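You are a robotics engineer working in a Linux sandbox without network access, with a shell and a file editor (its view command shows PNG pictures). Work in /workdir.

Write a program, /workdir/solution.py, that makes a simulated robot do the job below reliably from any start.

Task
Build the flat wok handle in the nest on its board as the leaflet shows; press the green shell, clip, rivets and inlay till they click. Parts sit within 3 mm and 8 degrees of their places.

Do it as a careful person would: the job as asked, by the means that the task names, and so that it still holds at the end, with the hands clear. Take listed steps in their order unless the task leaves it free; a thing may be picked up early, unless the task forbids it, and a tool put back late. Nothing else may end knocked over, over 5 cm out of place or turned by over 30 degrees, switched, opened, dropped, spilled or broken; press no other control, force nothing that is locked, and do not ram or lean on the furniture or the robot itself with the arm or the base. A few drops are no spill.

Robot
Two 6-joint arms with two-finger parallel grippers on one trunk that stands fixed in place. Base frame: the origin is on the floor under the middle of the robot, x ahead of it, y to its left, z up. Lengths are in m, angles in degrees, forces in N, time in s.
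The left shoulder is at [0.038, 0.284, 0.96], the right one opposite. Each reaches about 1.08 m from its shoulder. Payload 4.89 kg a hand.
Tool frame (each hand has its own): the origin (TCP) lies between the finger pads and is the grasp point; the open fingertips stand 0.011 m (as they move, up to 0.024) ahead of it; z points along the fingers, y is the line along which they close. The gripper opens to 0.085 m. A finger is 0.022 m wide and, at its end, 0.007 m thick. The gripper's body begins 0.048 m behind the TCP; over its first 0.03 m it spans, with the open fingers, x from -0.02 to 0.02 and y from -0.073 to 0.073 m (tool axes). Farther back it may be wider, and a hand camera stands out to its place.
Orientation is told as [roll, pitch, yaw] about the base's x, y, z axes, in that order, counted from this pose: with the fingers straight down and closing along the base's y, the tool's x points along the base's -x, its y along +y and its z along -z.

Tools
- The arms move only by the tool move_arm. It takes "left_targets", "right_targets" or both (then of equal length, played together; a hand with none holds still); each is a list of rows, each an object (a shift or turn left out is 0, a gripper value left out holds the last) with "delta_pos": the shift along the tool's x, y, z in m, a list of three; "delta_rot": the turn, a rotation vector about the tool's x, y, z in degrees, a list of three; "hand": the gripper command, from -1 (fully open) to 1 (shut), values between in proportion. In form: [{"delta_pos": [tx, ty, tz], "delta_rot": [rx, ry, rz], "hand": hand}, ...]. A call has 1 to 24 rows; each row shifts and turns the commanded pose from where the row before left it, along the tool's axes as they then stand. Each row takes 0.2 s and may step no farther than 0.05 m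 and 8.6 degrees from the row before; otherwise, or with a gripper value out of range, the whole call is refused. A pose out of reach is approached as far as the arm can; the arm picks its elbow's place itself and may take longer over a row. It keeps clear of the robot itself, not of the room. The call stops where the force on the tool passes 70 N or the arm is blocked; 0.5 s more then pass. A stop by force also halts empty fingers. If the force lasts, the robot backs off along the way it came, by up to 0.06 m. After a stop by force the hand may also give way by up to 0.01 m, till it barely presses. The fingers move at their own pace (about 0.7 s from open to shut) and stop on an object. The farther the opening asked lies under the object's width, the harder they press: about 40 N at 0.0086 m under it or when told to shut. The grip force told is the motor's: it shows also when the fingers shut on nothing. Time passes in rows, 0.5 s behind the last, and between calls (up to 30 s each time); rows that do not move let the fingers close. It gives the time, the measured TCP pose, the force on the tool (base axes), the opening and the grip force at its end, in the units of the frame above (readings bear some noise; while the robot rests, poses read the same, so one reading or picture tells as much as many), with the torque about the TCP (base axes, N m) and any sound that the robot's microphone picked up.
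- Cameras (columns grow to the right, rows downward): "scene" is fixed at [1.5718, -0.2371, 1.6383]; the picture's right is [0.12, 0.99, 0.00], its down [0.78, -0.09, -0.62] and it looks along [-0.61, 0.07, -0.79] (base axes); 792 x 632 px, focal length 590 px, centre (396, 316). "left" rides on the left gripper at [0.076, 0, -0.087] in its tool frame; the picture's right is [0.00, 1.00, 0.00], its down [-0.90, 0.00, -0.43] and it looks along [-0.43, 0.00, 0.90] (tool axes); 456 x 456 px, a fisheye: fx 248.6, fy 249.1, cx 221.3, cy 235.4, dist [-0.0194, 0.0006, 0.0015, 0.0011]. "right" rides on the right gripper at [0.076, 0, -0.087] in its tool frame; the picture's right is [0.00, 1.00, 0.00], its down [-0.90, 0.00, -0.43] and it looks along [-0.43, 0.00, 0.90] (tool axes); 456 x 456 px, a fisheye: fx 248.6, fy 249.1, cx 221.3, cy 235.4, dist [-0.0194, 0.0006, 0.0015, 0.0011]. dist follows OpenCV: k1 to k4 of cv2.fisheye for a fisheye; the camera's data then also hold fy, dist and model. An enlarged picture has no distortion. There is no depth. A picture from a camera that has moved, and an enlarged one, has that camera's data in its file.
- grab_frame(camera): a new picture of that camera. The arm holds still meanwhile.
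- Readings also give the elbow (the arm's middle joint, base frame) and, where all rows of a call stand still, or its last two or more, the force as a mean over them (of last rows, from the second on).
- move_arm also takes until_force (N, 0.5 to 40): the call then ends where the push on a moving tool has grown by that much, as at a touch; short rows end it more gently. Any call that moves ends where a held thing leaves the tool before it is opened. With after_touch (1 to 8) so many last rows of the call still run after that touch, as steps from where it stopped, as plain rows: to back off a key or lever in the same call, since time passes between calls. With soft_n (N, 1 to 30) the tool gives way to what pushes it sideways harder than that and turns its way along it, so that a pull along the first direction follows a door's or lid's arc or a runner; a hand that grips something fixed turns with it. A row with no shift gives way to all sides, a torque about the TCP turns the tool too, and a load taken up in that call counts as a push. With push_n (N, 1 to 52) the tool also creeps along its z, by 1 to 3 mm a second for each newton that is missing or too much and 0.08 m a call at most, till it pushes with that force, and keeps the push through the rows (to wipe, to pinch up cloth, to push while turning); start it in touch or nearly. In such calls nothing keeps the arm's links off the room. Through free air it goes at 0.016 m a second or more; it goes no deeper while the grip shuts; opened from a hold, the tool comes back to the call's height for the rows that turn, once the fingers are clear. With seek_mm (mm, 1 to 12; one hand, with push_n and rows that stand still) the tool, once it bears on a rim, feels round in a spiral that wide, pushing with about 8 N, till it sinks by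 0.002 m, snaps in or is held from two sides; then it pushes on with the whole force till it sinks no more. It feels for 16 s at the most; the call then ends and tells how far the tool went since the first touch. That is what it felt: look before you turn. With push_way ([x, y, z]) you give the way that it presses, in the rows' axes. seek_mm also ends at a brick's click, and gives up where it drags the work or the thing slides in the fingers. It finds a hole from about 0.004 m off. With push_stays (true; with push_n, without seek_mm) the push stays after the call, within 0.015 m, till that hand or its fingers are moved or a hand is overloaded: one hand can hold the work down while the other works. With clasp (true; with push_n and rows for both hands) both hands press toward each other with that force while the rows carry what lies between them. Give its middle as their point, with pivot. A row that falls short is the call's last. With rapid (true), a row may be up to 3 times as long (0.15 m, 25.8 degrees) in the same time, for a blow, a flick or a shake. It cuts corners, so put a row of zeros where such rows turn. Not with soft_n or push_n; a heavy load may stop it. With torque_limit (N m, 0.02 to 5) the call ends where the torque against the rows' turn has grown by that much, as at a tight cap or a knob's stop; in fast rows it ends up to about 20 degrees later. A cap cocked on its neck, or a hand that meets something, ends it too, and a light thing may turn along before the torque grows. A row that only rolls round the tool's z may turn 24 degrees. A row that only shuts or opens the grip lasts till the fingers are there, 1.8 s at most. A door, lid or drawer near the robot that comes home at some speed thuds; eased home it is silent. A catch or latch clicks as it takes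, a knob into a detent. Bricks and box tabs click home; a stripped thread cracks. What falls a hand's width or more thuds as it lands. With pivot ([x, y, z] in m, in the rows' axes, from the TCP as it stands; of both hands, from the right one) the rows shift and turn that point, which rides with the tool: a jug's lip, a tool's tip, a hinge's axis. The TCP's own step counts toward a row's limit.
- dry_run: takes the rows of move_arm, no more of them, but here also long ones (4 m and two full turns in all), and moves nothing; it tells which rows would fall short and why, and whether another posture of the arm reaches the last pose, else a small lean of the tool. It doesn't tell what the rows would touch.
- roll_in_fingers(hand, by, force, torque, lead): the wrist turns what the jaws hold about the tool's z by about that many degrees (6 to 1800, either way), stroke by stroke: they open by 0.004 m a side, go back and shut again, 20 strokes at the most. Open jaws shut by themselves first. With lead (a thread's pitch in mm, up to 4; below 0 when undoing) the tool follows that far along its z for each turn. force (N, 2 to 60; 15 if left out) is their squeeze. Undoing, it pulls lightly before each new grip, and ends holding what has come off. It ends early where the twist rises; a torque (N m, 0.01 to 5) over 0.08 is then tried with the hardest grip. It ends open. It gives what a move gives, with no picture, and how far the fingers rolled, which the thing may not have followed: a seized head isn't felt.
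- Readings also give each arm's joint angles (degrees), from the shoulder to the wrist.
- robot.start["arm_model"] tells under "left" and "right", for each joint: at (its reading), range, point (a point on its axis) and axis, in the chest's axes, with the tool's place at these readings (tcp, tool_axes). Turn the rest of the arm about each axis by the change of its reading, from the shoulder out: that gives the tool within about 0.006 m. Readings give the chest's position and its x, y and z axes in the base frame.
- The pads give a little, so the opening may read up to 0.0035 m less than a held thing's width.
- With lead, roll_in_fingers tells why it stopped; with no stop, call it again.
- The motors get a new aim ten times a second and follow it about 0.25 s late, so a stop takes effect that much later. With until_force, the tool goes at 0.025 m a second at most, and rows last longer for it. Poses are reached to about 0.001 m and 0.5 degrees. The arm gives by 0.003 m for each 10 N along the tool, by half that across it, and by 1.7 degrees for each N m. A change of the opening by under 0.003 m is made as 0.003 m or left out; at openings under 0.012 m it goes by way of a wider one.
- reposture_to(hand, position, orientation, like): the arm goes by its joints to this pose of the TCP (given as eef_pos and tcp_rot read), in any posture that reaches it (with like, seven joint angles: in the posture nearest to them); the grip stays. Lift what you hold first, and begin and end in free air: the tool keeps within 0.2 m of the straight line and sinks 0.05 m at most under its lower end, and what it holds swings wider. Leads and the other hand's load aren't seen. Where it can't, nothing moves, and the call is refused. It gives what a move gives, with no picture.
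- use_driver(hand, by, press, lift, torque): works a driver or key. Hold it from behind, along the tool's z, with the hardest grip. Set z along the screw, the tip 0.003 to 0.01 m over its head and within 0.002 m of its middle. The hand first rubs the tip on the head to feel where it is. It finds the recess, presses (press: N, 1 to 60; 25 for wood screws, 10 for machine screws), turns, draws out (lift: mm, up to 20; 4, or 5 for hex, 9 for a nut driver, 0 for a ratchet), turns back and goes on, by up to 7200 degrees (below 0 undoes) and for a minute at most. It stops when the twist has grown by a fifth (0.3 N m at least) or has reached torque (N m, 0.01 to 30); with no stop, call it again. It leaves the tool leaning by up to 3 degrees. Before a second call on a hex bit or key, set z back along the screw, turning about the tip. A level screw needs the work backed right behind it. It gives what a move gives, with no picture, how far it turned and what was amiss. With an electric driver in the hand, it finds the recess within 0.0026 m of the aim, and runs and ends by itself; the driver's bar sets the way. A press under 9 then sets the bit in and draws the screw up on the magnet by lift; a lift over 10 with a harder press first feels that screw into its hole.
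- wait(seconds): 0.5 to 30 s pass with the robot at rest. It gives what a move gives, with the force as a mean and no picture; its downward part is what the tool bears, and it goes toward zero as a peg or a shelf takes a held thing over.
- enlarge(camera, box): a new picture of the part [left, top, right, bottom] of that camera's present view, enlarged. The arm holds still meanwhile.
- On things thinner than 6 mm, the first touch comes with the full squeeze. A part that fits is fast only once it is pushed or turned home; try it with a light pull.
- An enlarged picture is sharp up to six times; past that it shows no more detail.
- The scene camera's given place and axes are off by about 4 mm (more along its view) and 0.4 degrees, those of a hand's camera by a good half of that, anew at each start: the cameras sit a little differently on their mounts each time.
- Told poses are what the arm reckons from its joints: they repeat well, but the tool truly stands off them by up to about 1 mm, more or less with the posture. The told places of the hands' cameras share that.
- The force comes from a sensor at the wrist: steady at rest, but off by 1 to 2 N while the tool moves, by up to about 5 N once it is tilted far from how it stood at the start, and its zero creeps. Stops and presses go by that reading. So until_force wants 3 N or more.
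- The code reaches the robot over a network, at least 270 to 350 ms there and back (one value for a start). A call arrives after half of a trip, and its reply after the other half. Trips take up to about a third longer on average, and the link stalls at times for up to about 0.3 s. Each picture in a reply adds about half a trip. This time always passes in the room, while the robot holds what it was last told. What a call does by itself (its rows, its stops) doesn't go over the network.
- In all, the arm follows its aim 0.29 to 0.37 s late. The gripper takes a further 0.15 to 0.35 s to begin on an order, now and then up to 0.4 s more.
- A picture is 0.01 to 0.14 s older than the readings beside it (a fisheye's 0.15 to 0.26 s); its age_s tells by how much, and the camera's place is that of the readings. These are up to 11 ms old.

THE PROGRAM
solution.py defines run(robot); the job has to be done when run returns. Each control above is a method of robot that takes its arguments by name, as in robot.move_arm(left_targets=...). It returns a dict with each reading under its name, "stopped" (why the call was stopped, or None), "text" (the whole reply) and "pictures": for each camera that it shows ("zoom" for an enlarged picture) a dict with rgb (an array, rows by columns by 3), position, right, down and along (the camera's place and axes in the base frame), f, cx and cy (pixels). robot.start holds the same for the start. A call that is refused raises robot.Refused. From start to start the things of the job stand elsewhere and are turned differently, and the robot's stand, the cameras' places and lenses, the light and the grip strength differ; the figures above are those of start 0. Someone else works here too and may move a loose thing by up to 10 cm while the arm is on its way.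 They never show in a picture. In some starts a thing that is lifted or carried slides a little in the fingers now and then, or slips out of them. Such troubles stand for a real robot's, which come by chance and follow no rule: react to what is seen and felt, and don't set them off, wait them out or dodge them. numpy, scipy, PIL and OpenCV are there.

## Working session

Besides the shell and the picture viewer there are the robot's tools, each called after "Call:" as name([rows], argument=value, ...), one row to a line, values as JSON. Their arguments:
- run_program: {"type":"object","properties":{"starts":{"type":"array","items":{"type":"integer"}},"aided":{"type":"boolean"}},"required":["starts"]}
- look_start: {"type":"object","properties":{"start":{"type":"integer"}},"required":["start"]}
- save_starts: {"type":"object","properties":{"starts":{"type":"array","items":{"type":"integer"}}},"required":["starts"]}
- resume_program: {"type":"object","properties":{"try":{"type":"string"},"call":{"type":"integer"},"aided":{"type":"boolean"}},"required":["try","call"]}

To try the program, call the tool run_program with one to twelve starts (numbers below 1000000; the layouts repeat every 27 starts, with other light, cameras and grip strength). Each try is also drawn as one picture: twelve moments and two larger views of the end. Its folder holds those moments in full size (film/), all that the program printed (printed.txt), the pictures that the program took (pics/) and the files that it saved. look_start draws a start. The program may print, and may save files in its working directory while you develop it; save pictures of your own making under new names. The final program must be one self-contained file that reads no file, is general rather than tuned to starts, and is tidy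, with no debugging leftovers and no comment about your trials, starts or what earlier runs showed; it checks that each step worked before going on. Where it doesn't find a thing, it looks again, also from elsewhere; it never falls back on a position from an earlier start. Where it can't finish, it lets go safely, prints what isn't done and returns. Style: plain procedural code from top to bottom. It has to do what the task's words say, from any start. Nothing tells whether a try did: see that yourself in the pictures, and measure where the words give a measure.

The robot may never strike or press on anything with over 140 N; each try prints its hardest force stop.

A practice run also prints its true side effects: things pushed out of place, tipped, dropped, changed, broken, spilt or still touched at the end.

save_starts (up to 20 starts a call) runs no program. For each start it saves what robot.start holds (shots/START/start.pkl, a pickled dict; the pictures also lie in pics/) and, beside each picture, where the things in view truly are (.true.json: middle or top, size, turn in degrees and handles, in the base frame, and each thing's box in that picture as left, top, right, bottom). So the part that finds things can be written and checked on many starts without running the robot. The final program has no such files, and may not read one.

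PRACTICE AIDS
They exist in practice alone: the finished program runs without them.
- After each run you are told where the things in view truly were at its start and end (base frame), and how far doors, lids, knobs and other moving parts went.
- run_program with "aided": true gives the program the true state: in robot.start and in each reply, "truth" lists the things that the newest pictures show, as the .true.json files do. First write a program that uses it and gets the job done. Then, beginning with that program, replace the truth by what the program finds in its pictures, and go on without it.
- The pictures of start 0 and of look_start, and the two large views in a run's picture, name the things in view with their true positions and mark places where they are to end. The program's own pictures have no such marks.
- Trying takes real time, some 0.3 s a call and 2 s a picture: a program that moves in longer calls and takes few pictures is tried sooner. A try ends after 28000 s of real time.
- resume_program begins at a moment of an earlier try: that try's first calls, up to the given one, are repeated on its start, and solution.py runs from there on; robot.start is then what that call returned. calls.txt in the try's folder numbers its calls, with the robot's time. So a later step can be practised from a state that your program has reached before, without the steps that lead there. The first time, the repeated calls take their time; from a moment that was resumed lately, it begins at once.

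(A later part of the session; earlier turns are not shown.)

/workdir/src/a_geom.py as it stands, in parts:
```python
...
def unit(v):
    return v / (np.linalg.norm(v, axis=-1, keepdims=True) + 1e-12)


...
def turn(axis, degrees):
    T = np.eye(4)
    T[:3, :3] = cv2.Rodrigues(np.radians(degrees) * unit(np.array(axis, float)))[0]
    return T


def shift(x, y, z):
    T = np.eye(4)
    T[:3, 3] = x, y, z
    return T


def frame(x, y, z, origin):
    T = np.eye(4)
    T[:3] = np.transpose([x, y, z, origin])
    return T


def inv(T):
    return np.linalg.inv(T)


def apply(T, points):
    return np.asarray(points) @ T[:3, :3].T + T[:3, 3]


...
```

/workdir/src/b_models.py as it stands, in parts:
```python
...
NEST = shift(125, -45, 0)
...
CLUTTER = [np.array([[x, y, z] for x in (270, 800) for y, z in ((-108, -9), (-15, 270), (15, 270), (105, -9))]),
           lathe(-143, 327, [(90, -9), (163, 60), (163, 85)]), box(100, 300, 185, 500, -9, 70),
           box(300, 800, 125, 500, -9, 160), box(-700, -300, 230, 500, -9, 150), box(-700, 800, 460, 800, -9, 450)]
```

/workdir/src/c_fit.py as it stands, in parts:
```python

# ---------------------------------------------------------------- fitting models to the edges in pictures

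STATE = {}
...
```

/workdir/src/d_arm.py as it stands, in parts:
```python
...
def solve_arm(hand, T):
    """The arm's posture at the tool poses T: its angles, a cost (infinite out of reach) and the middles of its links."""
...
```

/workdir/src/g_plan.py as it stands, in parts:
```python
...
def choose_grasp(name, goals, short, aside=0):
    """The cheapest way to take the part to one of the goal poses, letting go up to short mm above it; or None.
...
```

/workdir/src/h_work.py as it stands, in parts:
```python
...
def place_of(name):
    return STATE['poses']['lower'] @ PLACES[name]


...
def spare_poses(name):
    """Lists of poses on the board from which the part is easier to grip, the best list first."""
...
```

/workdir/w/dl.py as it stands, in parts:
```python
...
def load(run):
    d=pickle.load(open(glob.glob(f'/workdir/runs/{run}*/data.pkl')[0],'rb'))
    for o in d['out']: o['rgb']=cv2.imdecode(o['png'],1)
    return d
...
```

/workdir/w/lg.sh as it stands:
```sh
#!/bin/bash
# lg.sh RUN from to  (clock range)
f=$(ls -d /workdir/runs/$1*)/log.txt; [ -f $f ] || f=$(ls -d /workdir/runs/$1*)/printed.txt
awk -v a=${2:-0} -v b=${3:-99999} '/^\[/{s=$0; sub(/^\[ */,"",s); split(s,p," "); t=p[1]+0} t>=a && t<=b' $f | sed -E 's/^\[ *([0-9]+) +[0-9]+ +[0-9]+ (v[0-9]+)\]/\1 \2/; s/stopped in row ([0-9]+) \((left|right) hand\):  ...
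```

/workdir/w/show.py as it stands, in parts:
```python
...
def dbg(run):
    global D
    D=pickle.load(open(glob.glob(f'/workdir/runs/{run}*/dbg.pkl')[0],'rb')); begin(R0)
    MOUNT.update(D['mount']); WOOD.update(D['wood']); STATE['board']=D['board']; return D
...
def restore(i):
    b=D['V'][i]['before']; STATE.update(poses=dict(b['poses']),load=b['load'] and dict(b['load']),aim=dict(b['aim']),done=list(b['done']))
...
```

View /workdir/w/a.png

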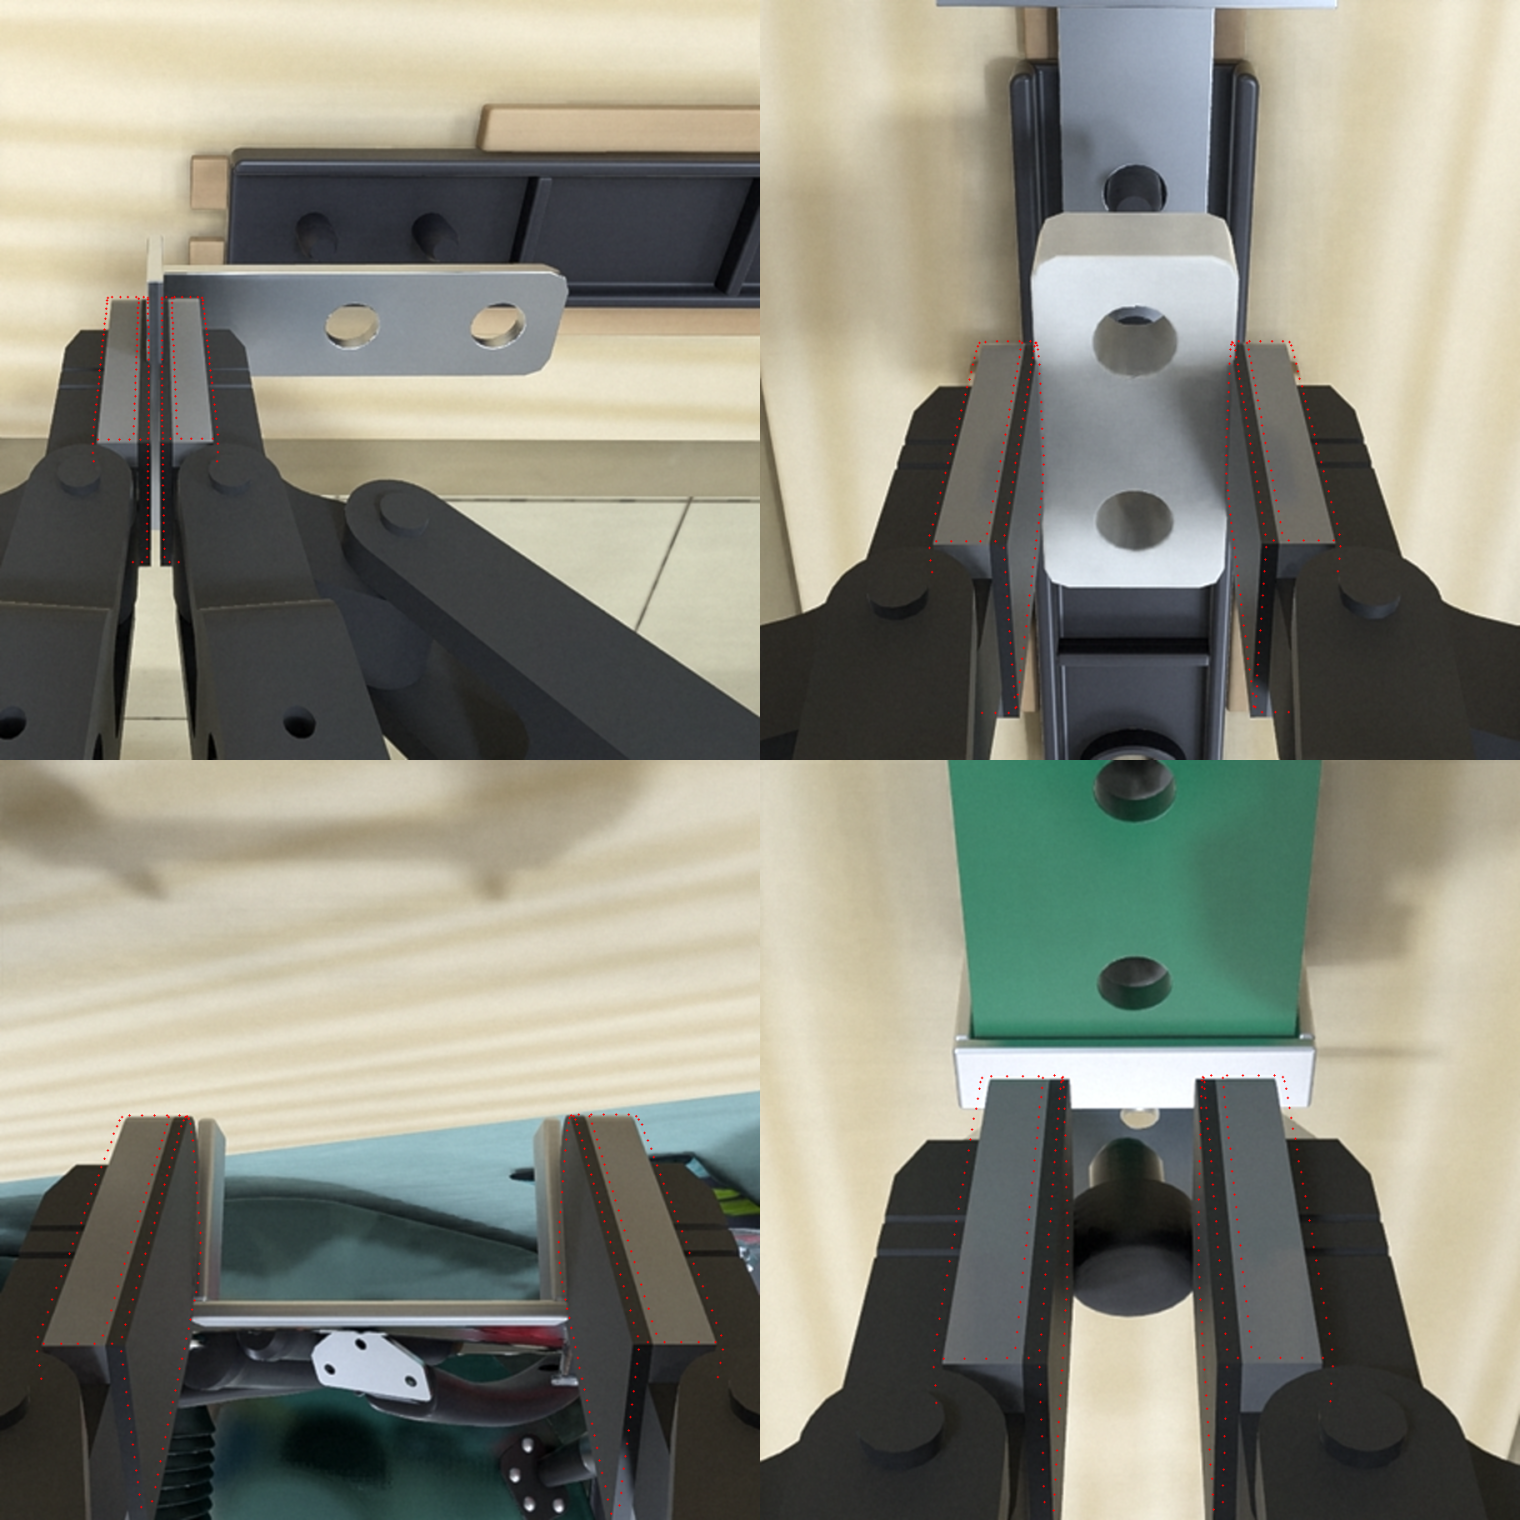

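```bash
cd /workdir && w/lg.sh 013_start37 500 660 | grep -E "load|creep|handle" | sed 's/moved//' | cut -c1-70 | tr '\n' '|' | sed 's/  */ /g'; python w/show.py 013_start37 88-90,93,94,110,111,171,172,175,179,180 400
```

```text
500 v87 creep left 0 F (0.2 1.7 0.9) gap 25.9|506 v88 load (4.5 5.2) (-1.0 0.1 1.3) (0.0 5.8 0) SLID|506 v88 handle 0.55 (0.3 -0.4) 03|509 v89 load (5.0 5.3) (0.0 0 0) (0.0 0.3 0) |509 v89 handle 0.39 (0.3 -0.3) 04|512 v89 creep left 6.0 F (-2.9 -3.6 -1.7) gap 12.0|521 v91 handle 0.47 (0.4 0.7) -0.11|530 v92 creep left 0 F (0.1 1.2 0.2) gap 25.7|535 v93 load (6.5 6.5) (0.2 0 0) (0.0 -0.2 0) |535 v93 handle 0.64 (-0.1 0.3) -0.18|537 v94 load (5.0 5.2) (0.2 0 0) (0 -0.1 0) |537 v94 handle 0.56 (-0.1 0.3) -0.12|541 v94 creep left 10.2 F (0.0 0.9 1.4) gap 11.5|544 v95 load (5.5 5.6) (0.2 0 0) (0.0 0 0) |544 v95 handle 0.59 (0.1 -0.1) 02|547 v95 creep left 10.2 F (0.3 0.7 1.0) gap 11.5|550 v96 load (5.0 5.2) (0.2 0 0) (0.0 -0.1 0) |550 v96 handle 0.55 (-0.1 -0.3) 00|555 v96 creep left 3.4 F (-0.6 1.7 1.2) gap 11.5|562 v98 handle 0.47 (-0.1 0.6) -0.12|571 v98 creep left 2.7 F (0.7 0.8 1.2) gap 0|579 v100 handle 0.44 (0.4 -0.2) 03|614 v107 creep left 0 F (-1.0 0.1 -0.3) gap 20.9|639 v110 creep left 0 F (-1.3 -0.3 -0.4) gap 20.9|647 v111 load (4.0 4.1) (0.1 0 0) (0 0.5 0) |647 v111 handle 0.44 (0.0 -0.4) 0.11|650 v112 load (3.0 2.9) (-0.1 0 0) (0 0.3 0) |650 v112 handle 0.34 (0.0 -0.7) 09|653 v112 creep left 9.6 F (-5.5 -2.8 -1.4) gap 11.5|656 v113 load (2.9 3.0) (-0.2 0 0) (0 0.3 0) |656 v113 handle 0.33 (0.0 -1.1) 0.12|660 v113 creep left 9.5 F (-6.1 -2.6 -2.2) gap 11.5|
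```

View /workdir/w/a.png

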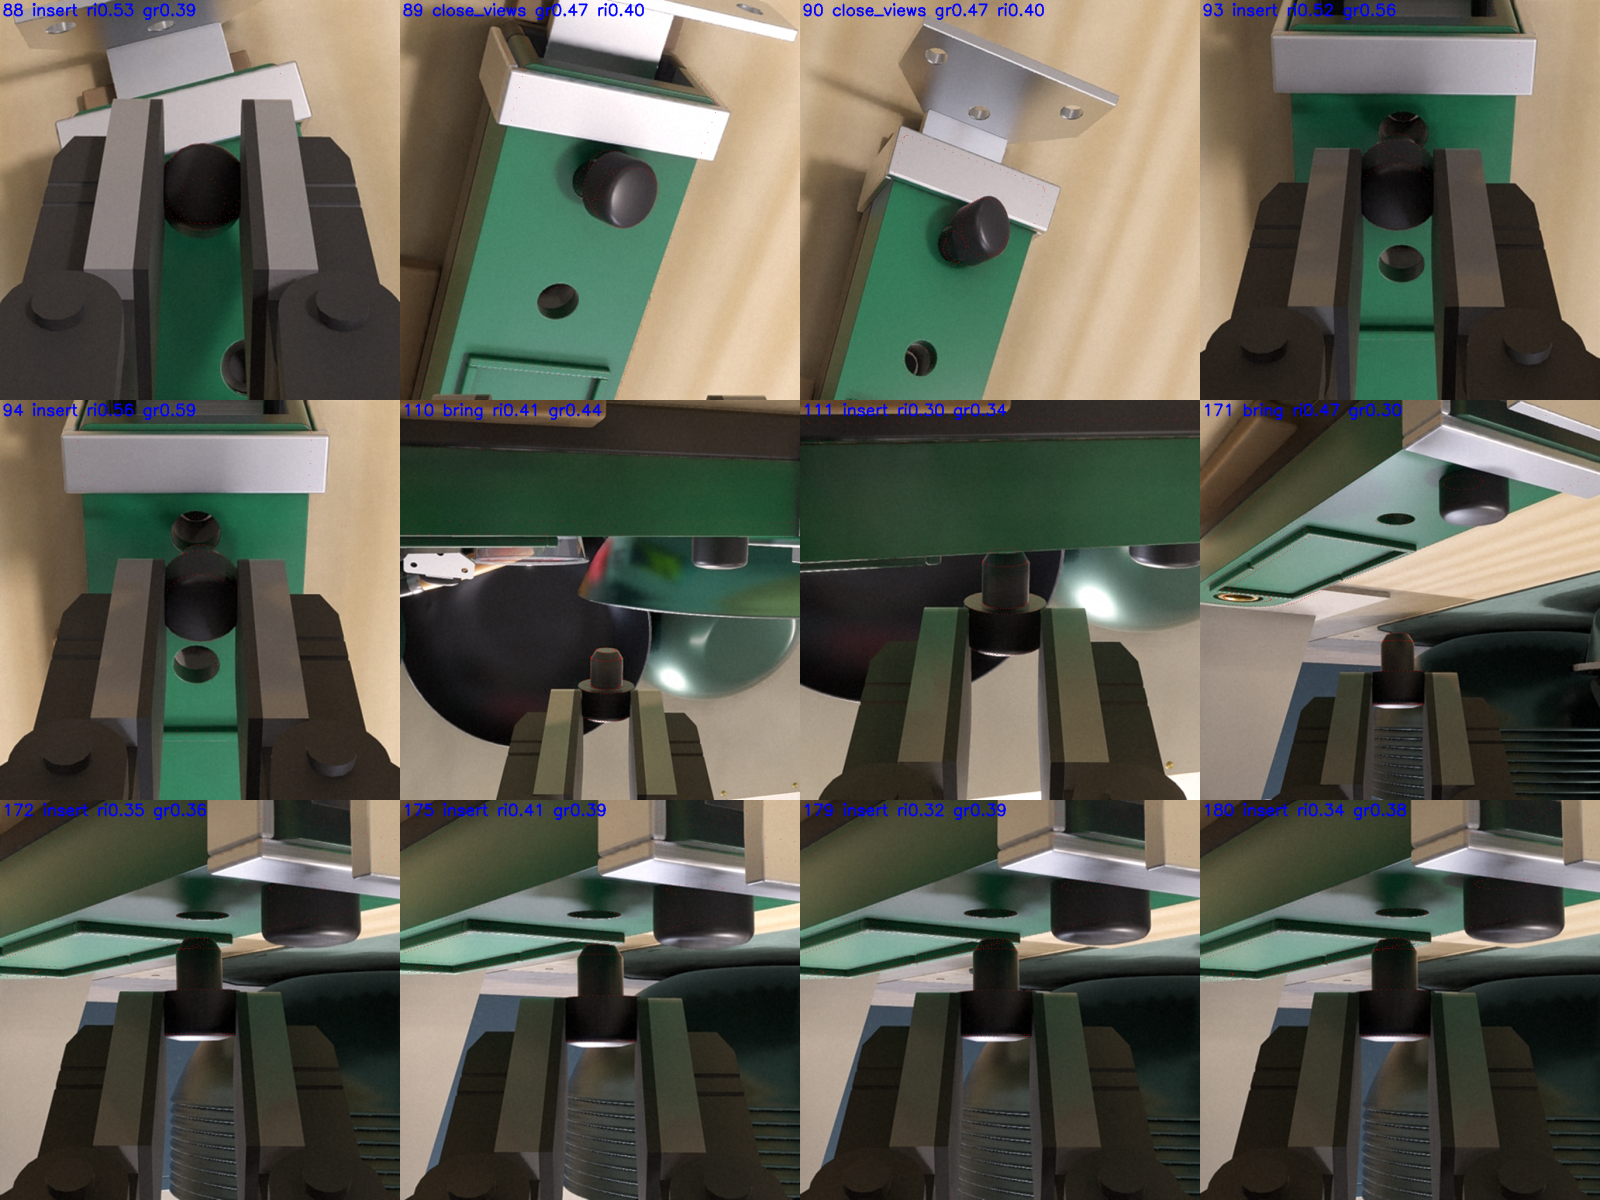

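```bash
cd /workdir && w/lg.sh 013_start32 | awk '/DONE liner/{f=1} f' | head -24; cat > w/c5.py <<'E'
exec(open('/workdir/w/show.py').read().split("if __name__")[0])
for run,i in (('013_start32',60),('013_start28',58)):
    dbg(run); print([(j,D['V'][j]['by']) for j in range(i-4,i+4)])
    restore(i); STATE['busy']='right'
    p=choose_grasp('green',[place_of('green')],.3) or choose_grasp('green',spare_poses('green')[0],1)
    for T in (p['from']@p['grip'],shift(0,0,14)@p['from']@p['grip'],p['to']@p['grip'],shift(0,0,75)@p['to']@p['grip']@shift(-25,60,0)):
        a=solve_arm('right',T); print(T[:3,3],T[:3,2],a['angles'],a['cost'])
E
python w/c5.py
```

```text
283 v52 DONE liner
292 v54 confirm green True 0.55 (205.5 45.0 7.8) tilt 0
292 v54 plan green 1 (0.3, 0) None
292 v54 plan green 24 (1, 0) right cost 5.8 w 36+7.0/7.0 lean 45>45 grip (-8.1 0 26.9)
312 v55   creep left 0 F (0.2 0.1 0) gap 49.9
315 v55   picked gap 35.8 seen 0.68 off (-0.7 0.1 0)
green: no free way for the right hand
322 v55   creep left 0 F (0.2 -0.2 -0.4) gap 35.8
324 v55     > {} None ['heard: thud'] F (0.2 0.1 0)
331 v57 confirm green True 0.55 (204.0 43.6 7.8) tilt 0
331 v57 plan green 1 (0.3, 0) None
331 v57 plan green 24 (1, 0) right cost 5.6 w 36+7.0/7.0 lean 45>45 grip (-8.1 0 26.9)
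341 v58   creep left 0 F (0.4 0 -0.2) gap 50.6
344 v58   picked gap 35.8 seen 0.70 off (0.2 -0.5 0)
green: no free way for the right hand
351 v58   creep left 0 F (0.3 0 -0.2) gap 35.8
352 v58     > {} None ['heard: thud'] F (0.3 -0.1 0.5)
360 v60 confirm green True 0.55 (206.3 56.9 7.8) tilt 0
360 v60 plan green 1 (0.3, 0) None
360 v60 plan green 24 (1, 0) right cost 5.9 w 36+7.0/7.0 lean 45>45 grip (-8.1 0 26.9)
371 v61   creep left 0 F (-0.1 -0.2 -0.4) gap 50.6
375 v61   picked gap 35.8 seen 0.70 off (-0.1 -0.4 0)
green: no free way for the right hand
382 v61   creep left 0 F (-0.2 0 -0.1) gap 35.8
[(56, 'close_views'), (57, 'pick_up'), (58, 'close_views'), (59, 'close_views'), (60, 'pick_up'), (61, 'close_views'), (62, 'close_views'), (63, 'pick_up')]
[ 994.9  -191.33  783.81] [ 0.44 -0.55 -0.71] [  15.19  -21.44  -40.53 -121.08] 1.164131781274444
[ 994.9  -191.33  797.81] [ 0.44 -0.55 -0.71] [  15.19  -21.44  -40.53 -121.08] 1.1271804277181612
[749.39 -14.51 783.76] [ 0.19  0.68 -0.71] [  9.31 -22.57  40.02 122.88] 9.197278041402062e-07
[802.63 -47.35 841.08] [ 0.19  0.68 -0.71] [  6.04 -19.96  41.21 118.87] 0.0023446417960193153
[(54, 'close_views'), (55, 'pick_up'), (56, 'close_views'), (57, 'close_views'), (58, 'pick_up'), (59, 'close_views'), (60, 'close_views'), (61, 'pick_up')]
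[927.58 -85.5  786.18] [ 0.17 -0.2  -0.97] [  16.44   -6.13  -13.78 -114.39] 1.2164007448482592
[927.58 -85.5  800.18] [ 0.17 -0.2  -0.97] [  16.44   -6.13  -13.78 -114.39] 1.2787347344836488
[ 842.65 -113.93  795.32] [-0.18  0.18 -0.97] [ 8.74  8.97 12.07 52.96] 0.0
[902.23 -88.76 863.85] [-0.18  0.18 -0.97] [ 9.72  8.76 12.22 53.96] inf
```

```bash
cd /workdir && cat > w/c3.py <<'E'
exec(open('/workdir/w/show.py').read().split("if __name__")[0])
import json
def scene(s):
    st=pickle.load(open(f'/workdir/shots/{s}/start.pkl','rb')); p=st['pictures']['scene']
    things=[t for f in glob.glob(f'/workdir/shots/{s}/**/*.true.json',recursive=True) for x in [json.load(open(f))] for t in (x if isinstance(x,list) else x['things'])]
    low=[t for t in things if 'lower' in t['name']][0]
    B=shift(1000*low['centre'][0],1000*low['centre'][1],759)@turn(Z,-45)@inv(NEST)
    return p,inv(B)@frame(p['right'],p['down'],p['along'],1000*np.array(p['position']))
def ray(s,u,v):
    p,C=scene(s); return C[:3,3],unit(C[:3,:3]@[(u-p['cx'])/p['f'],(v-p['cy'])/p['f'],1])
def tri(*obs):
    A=0;b=0
    for o,d in (ray(*x) for x in obs): M=np.eye(3)-np.outer(d,d); A=A+M; b=b+M@o
    return np.linalg.solve(A,b)
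def onz(s,u,v,z): o,d=ray(s,u,v); return o+d*(z-o[2])/d[2]
if len(sys.argv)==1:
  ims=[]
  for s in (0,21,3,12,16,5,8,9):
    try: p,C=scene(s)
    except: continue
    im=np.array(p['rgb'],np.uint8)[...,::-1].copy()
    for c in CLUTTER[:4]:
        q=apply(inv(C),c); u=q[:,:2]/q[:,2:]*p['f']+[p['cx'],p['cy']]
        h=ConvexHull(c)
        for i,(sx,nb) in enumerate(zip(h.simplices,h.neighbors)):
            for k,j in enumerate(nb):
                if h.equations[i,:3]@h.equations[j,:3]<.9:
                    a,b=np.delete(sx,k)
                    if min(q[a,2],q[b,2])>50: cv2.line(im,tuple(map(int,u[a])),tuple(map(int,u[b])),(0,0,255),1)
    cv2.putText(im,str(s),(5,25),0,1,(255,0,0),2); ims.append(im)
  cv2.imwrite('/workdir/w/a.png',np.vstack([np.hstack(ims[i:i+2]) for i in (0,2)]))
E
python w/c3.py
```

```text
(no output)
```

View /workdir/w/a.png

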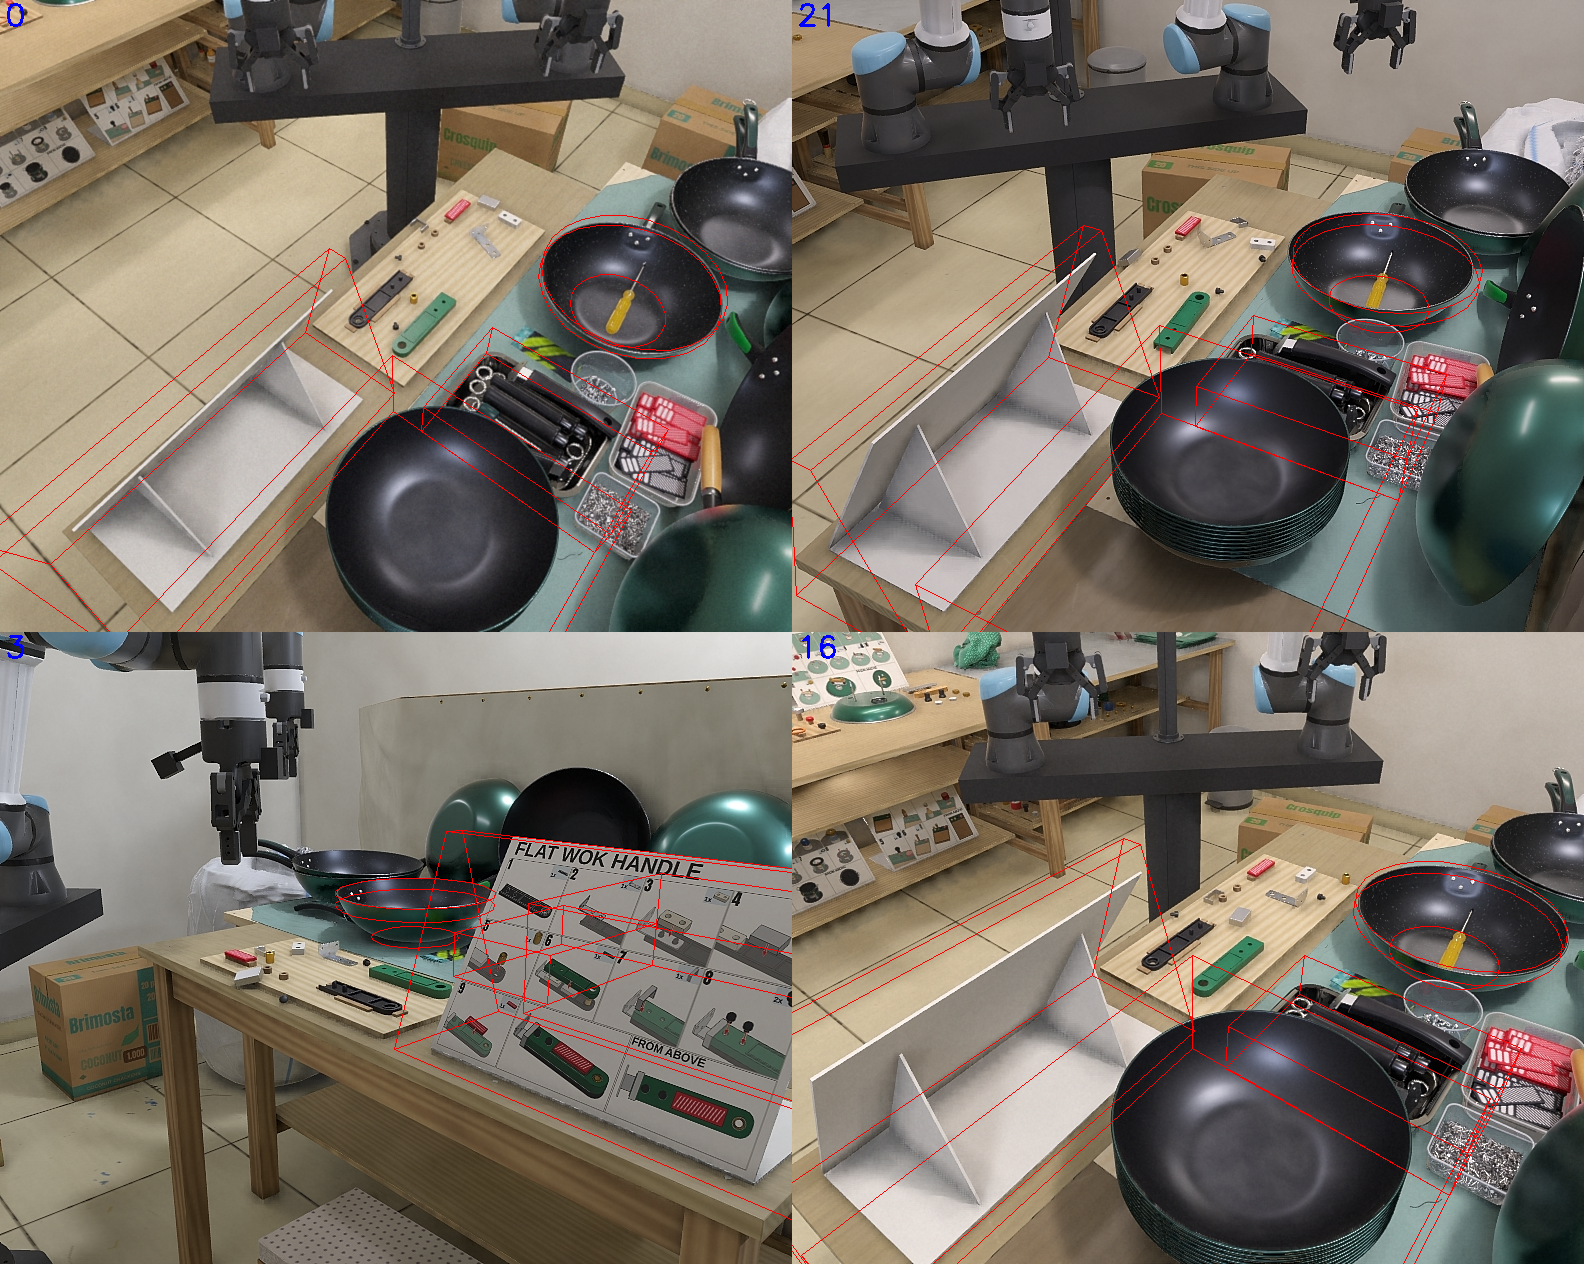

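```bash
cd /workdir && wc -l src/* w/*.py w/*.sh && cat src/a_geom.py src/b_models.py
```

```text
   179 src/a_geom.py
    79 src/b_models.py
   223 src/c_fit.py
   353 src/d_arm.py
   129 src/e_board.py
   187 src/f_find.py
   147 src/g_plan.py
   362 src/h_work.py
    49 w/ba.py
    25 w/ba2.py
    81 w/ba3.py
     6 w/c1.py
     7 w/c2.py
    31 w/c3.py
    12 w/c4.py
     7 w/c5.py
    55 w/collect.py
    52 w/dbg.py
    13 w/dl.py
    57 w/e1.py
    24 w/env.py
    24 w/g.py
    70 w/lib0.py
    18 w/mont.py
    26 w/ortho.py
    66 w/pm.py
     7 w/sheet.py
    25 w/show.py
    21 w/t1.py
    11 w/t10.py
    11 w/t2.py
    13 w/t3.py
    24 w/t4.py
     4 w/t5.py
    19 w/t6.py
    33 w/t7.py
    19 w/t8.py
    24 w/t9.py
    17 w/tr.py
     6 w/v1.py
    12 w/v2.py
    13 w/v3.py
    15 w/v4.py
    16 w/x1.py
     4 w/lg.sh
     3 w/mk.sh
  2579 total
from itertools import product

import cv2
import numpy as np
from scipy.spatial import ConvexHull
from scipy.spatial.transform import Rotation

X, Y, Z = np.eye(3)


# ---------------------------------------------------------------- poses (4 x 4, in mm)

def unit(v):
    return v / (np.linalg.norm(v, axis=-1, keepdims=True) + 1e-12)


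def dot(a, b):
    return (a * b).sum(-1)


def cross(a, b):
    return a[..., [1, 2, 0]] * b[..., [2, 0, 1]] - a[..., [2, 0, 1]] * b[..., [1, 2, 0]]


def turn(axis, degrees):
    T = np.eye(4)
    T[:3, :3] = cv2.Rodrigues(np.radians(degrees) * unit(np.array(axis, float)))[0]
    return T


def shift(x, y, z):
    T = np.eye(4)
    T[:3, 3] = x, y, z
    return T


def frame(x, y, z, origin):
    T = np.eye(4)
    T[:3] = np.transpose([x, y, z, origin])
    return T


def inv(T):
    return np.linalg.inv(T)


def apply(T, points):
    return np.asarray(points) @ T[:3, :3].T + T[:3, 3]


def from_twist(t):
    T = shift(*t[:3])
    T[:3, :3] = cv2.Rodrigues(np.array(t[3:], float))[0]
    return T


def to_twist(T):
    return np.r_[T[:3, 3], Rotation.from_matrix(T[:3, :3]).as_rotvec()]


def angle_between(a, b):
    return np.degrees(np.arccos(np.clip(unit(a) @ unit(b), -1, 1)))


# ---------------------------------------------------------------- shapes

def box(x0, x1, y0, y1, z0, z1):
    return np.array([[x, y, z] for x in (x0, x1) for y in (y0, y1) for z in (z0, z1)], float)


def prism(outline, z0, z1):
    return np.array([[x, y, z] for x, y in outline for z in (z0, z1)], float)


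def circle(x, y, z, radius, count=24):
    a = np.arange(count) * 2 * np.pi / count
    return np.c_[x + radius * np.cos(a), y + radius * np.sin(a), np.full(count, z)]


def lathe(x, y, profile):
    return np.vstack([circle(x, y, z, radius) for radius, z in profile])


def rounded(x0, x1, half, r0, r1, steps):
    """Outline of a rectangle whose corners at x0 and x1 have the radii r0 and r1."""
    a = np.linspace(0, np.pi / 2, steps + 1)
    side = np.vstack([np.c_[x0 + r0 - r0 * np.cos(a), half - r0 + r0 * np.sin(a)],
                      np.c_[x1 - r1 + r1 * np.sin(a), half - r1 + r1 * np.cos(a)]])
    return np.vstack([side, side[::-1] * [1, -1]])


def planes_of(vertices):
    return np.unique(np.round(ConvexHull(vertices).equations, 6), axis=0)


def distance_to(solids, points):
    """How far the points lie outside the nearest of the convex solids (below 0: inside)."""
    return np.min([(points @ planes[:, :3].T + planes[:, 3]).max(-1) for planes in solids], axis=0)


def make_model(colour, solids, lines=(), spacing=1.5, plain=()):
    """Edge samples of convex solids (vertices, edge radius) and of closed lines on faces (points, normal).

    The plain solids take up room and hide edges, but show none of their own.
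    """
    edges = []
    for vertices, radius in solids:
        hull = ConvexHull(vertices)
        for i, (simplex, around) in enumerate(zip(hull.simplices, hull.neighbors)):
            for k, j in enumerate(around):
                n1, n2 = hull.equations[i, :3], hull.equations[j, :3]
                if i < j and n1 @ n2 < 0.9999:
                    a, b = vertices[np.delete(simplex, k)]
                    edges.append((a, b, n1, n2, radius, n1 @ n2 < 0.8, True))
    for points, normal in lines:
        edges += [(a, b, normal, normal, 0, True, False) for a, b in zip(points, np.roll(points, 1, 0))]
    rows, corners = [], []
    for a, b, n1, n2, radius, crease, outline in edges:
        length = np.linalg.norm(b - a)
        count = int(np.ceil(length / spacing))
        core = radius * (n1 + n2) / (1 + n1 @ n2)
        for t in (np.arange(count) + 0.5) / count:
            corners.append(a + t * (b - a))
            rows.append(np.r_[corners[-1] - core, unit(b - a), n1, n2, radius, length / count, crease, outline])
    rows, corners = np.array(rows), np.array(corners)
    bodies = [vertices for vertices, _ in solids] + list(plain)
    planes = [planes_of(vertices) for vertices in bodies]
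    n1, n2 = rows[:, 6:9], rows[:, 9:12]
    covered = np.minimum(distance_to(planes, corners + 0.1 * n1 - 0.03 * n2),
                         distance_to(planes, corners + 0.1 * n2 - 0.03 * n1)) < 0
    flush = covered & (distance_to(planes, corners + 0.1 * (n1 + n2)) > 0)
    return {'colour': colour, 'edges': rows[~flush], 'solids': bodies, 'planes': planes,
            'own planes': planes[:len(solids)], 'vertices': np.vstack([vertices for vertices, _ in solids]), 'seen from': {}}


def hidden(points, eye, solids):
    """Which of the points are behind one of the convex solids, seen from the eye."""
    out, columns = np.zeros(len(points), bool), np.float32(np.c_[points, np.ones(len(points))].T)
    for planes in solids:
        start, end = np.float32(planes) @ columns + np.float32(0.08), np.float32(planes[:, :3] @ eye + planes[:, 3])
        front = end > 0
        near = (start[front] <= 0).all(0)
        if near.any():
            start = start[:, near]
            t = start / (start - end[:, None] + np.float32(1e-6))
            out[near] |= np.where(start[~front] > 0, t[~front], 0).max(0, initial=0) < t[front].min(0, initial=1)
    return out


BORDER, INSIDE, ANY = 0, 1, 2


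def visible_edges(model, eye, up):
    """The model's edge samples that show from the eye (model frame): points, directions, lengths and sorts.

    A BORDER has the part's colour on one side only, which its direction tells; INSIDE has it on both sides.
    Pale parts take on the colour of the wood wherever they do not face up.
    """
    e = model['edges']
    ray = unit(eye - e[:, :3])
    front1, front2 = dot(ray, e[:, 6:9]), dot(ray, e[:, 9:12])
    outline = (front1 * front2 < 0) & (e[:, 15] > 0)
    keep = outline | ((front1 > 0.03) & (front2 > 0.03) & (e[:, 14] > 0))
    e, ray, outline, first = e[keep], ray[keep], outline[keep], front1[keep] > 0
    n1, n2 = e[:, 6:9], e[:, 9:12]
    middle, across = unit(n1 + n2), unit(cross(ray, e[:, 3:6]))
    side = np.sign(dot(across, middle))
    points = e[:, :3] + e[:, 12:13] * np.where(outline[:, None], side[:, None] * across, middle)
    corner = e[:, :3] + e[:, 12:13] * (n1 + n2) / (1 + dot(n1, n2))[:, None]
    seen = ~hidden(corner, eye, model['planes'])
    border = outline & ~hidden(corner + 0.6 * side[:, None] * across - 200 * ray, eye, model['own planes'])
    sort = np.where(border, BORDER, INSIDE)
    if model['colour'] == 'pale':
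        up1, up2 = n1 @ up > 0.75, n2 @ up > 0.75
        sort = np.where(np.where(outline, border & np.where(first, up1, up2), up1 != up2), BORDER, ANY)
        side = np.where(outline, side, np.sign(dot(across, n2 - n1)) * np.where(up1, 1, -1))
    sort[e[:, 15] == 0] = ANY
    tangents = np.where(side[:, None] < 0, -e[:, 3:6], e[:, 3:6])
    return points[seen], tangents[seen], e[seen, 13], sort[seen]


# ---------------------------------------------------------------- the parts, the board and what stands round it

STRIPE_PITCH = 4.9


def lower_shell_model():
    outer, inner = rounded(-82.6, 82.6, 17.6, 0, 14.6, 4), rounded(-82.6, 79.85, 14.85, 0, 11.85, 4)
    solids = [(prism(outer, 0, 4.1), 0), (lathe(66.1, 0, [(11.15, 4.1), (11.15, 8.5)]), 0)]
    solids += [(box(-82.6, 68, s * 14.85, s * 17.6, 0, 8.55), 0.4) for s in (1, -1)]
    solids += [(prism([*outer[i:i + 2], *inner[i:i + 2]], 0, 8.55), 0.4) for i in range(5, 14)]
    solids += [(lathe(x, 0, [(3.9, 4.1), (3.9, 11.9), (2.6, 14.45)]), 0) for x in (-63.8, -37.8)]
    solids += [(box(x - 1.5, x + 1.5, -14.85, 14.85, 4.1, 8.5), 0.4) for x in (-17.1, 31.55)]
    nest = [box(-30, 50, s * 19, s * 27.5, 0, 5) for s in (1, -1)] + [box(83.6, 93, -12, 12, 0, 4.5)]
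    nest += [box(-91.6, -83.4, s * 4, s * 16, 0, 3.5) for s in (1, -1)]
    return make_model('neutral', solids, [(circle(66.1, 0, 8.5, 8.5), Z)], 2, nest)


def green_shell_model():
    solids = [(prism(rounded(-83, 83, 18, 1, 15, 4), 12, 14.4), 0.3), (prism(rounded(68, 83, 18, 0, 15, 4), 0, 12), 0.3)]
    solids += [(box(-83, 68, s * 15, s * 18, 0, 12), 0.3) for s in (1, -1)]
    solids += [(box(-23.8, 49.8, s * 12.3, s * 13.8, 14.4, 15.6), 0) for s in (1, -1)]
    solids += [(box(13 + s * 35.3, 13 + s * 36.8, -12.3, 12.3, 14.4, 15.6), 0) for s in (1, -1)]
    holes = [circle(-64.05, 0, 14.4, 3.65), circle(-38.05, 0, 14.4, 3.65), circle(66.1, 0, 14.4, 8.35)]
    return make_model('green', solids, [(line, Z) for line in holes], 2)


def tang_model():
    flange = np.array([[x, s * y, z] for x in (-36.5, -34.45) for s in (1, -1)
                       for y, z in ((11, 0), (23.45, 13.1), (23.45, 27))])
    lines = [(circle(x, 0, z, 4.68), n) for x in (-0.5, 25.5) for z, n in ((2.8, Z), (0, -Z))]
    lines += [(circle(z, y, x, 2.5, 12)[:, ::-1], n) for x, n in ((-36.5, -X), (-34.45, X))
              for y, z in ((17, 20.1), (-17, 20.1), (0, 8.1))]
    return make_model('pale', [(prism(rounded(-34.45, 36.5, 11, 0, 4.1, 2), 0, 2.8), 0), (flange, 0)], lines, 1.3)


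def white_block_model():
    holes = [(circle(x, 0, s * 5.85, 4.68), s * Z) for x in (13, -13) for s in (1, -1)]
    return make_model('pale', [(prism(rounded(-24, 24, 11.5, 3.05, 3.05, 2), -5.85, 5.85), 0.3)], holes, 1.2)


def balance_block_model():
    return make_model('pale', [(box(-22, 22, -13.5, 13.5, -7, 7), 1.8)], [], 1.2)


def liner_model():
    tube = lathe(0, 0, [(7.2, -9.6), (7.65, -9.1), (7.65, 8.55), (6.75, 9.6)])
    return make_model('brass', [(tube, 0)], [(circle(0, 0, s * 9.6, 5.4), s * Z) for s in (1, -1)], 1)


def clip_model():
    legs = [(box(-5, 5, s * 18.45, s * 20.4, -10.9, 9.1), 0.5) for s in (1, -1)]
    return make_model('pale', [(box(-5, 5, -20.4, 20.4, 9.1, 10.9), 0.5)] + legs, [], 1)


def rivet_model():
    head = lathe(0, 0, [(6, 0), (6, 5.85), (5.75, 6.4), (5.1, 6.65)])
    return make_model('black', [(head, 0), (lathe(0, 0, [(3.35, 0), (3.35, -6.4), (2.1, -8.05)]), 0)], [], 0.8)


def inlay_model():
    stripes = [(np.array([[x - 3.75, -8.55, 3], [x - 2, -8.55, 3], [x + 3.75, 8.55, 3], [x + 2, 8.55, 3]]), Z)
               for x in STRIPE_PITCH * np.arange(-6, 7)]
    return make_model('red', [(box(-35, 35, -12, 12, -3, 3), 0.8)], stripes, 2)


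MODELS = {'lower': lower_shell_model(), 'tang': tang_model(), 'white': white_block_model(),
          'balance': balance_block_model(), 'liner': liner_model(), 'green': green_shell_model(),
          'clip': clip_model(), 'rivet': rivet_model(), 'inlay': inlay_model()}

# The board's frame: origin in the middle of its top, x from the handle's neck to its eye, z up.
NEST = shift(125, -45, 0)
BOARD_HALF, BOARD_THICKNESS = np.array([250, 110]), 9
GROUND = [box(-250, 250, -110, 110, -9, 0), box(-520, 800, -146, 800, -60, -9), box(-214, -136, -78, -62, 0, 9),
          lathe(-90, -70, [(8.3, 0), (8.3, 10)]), lathe(-40, -70, [(8.3, 0), (8.3, 10)])]
CLUTTER = [np.array([[x, y, z] for x in (270, 800) for y, z in ((-108, -9), (-15, 270), (15, 270), (105, -9))]),
           lathe(-143, 327, [(90, -9), (163, 60), (163, 85)]), box(100, 300, 185, 500, -9, 70),
           box(300, 800, 125, 500, -9, 160), box(-700, -300, 230, 500, -9, 150), box(-700, 800, 460, 800, -9, 450)]
```

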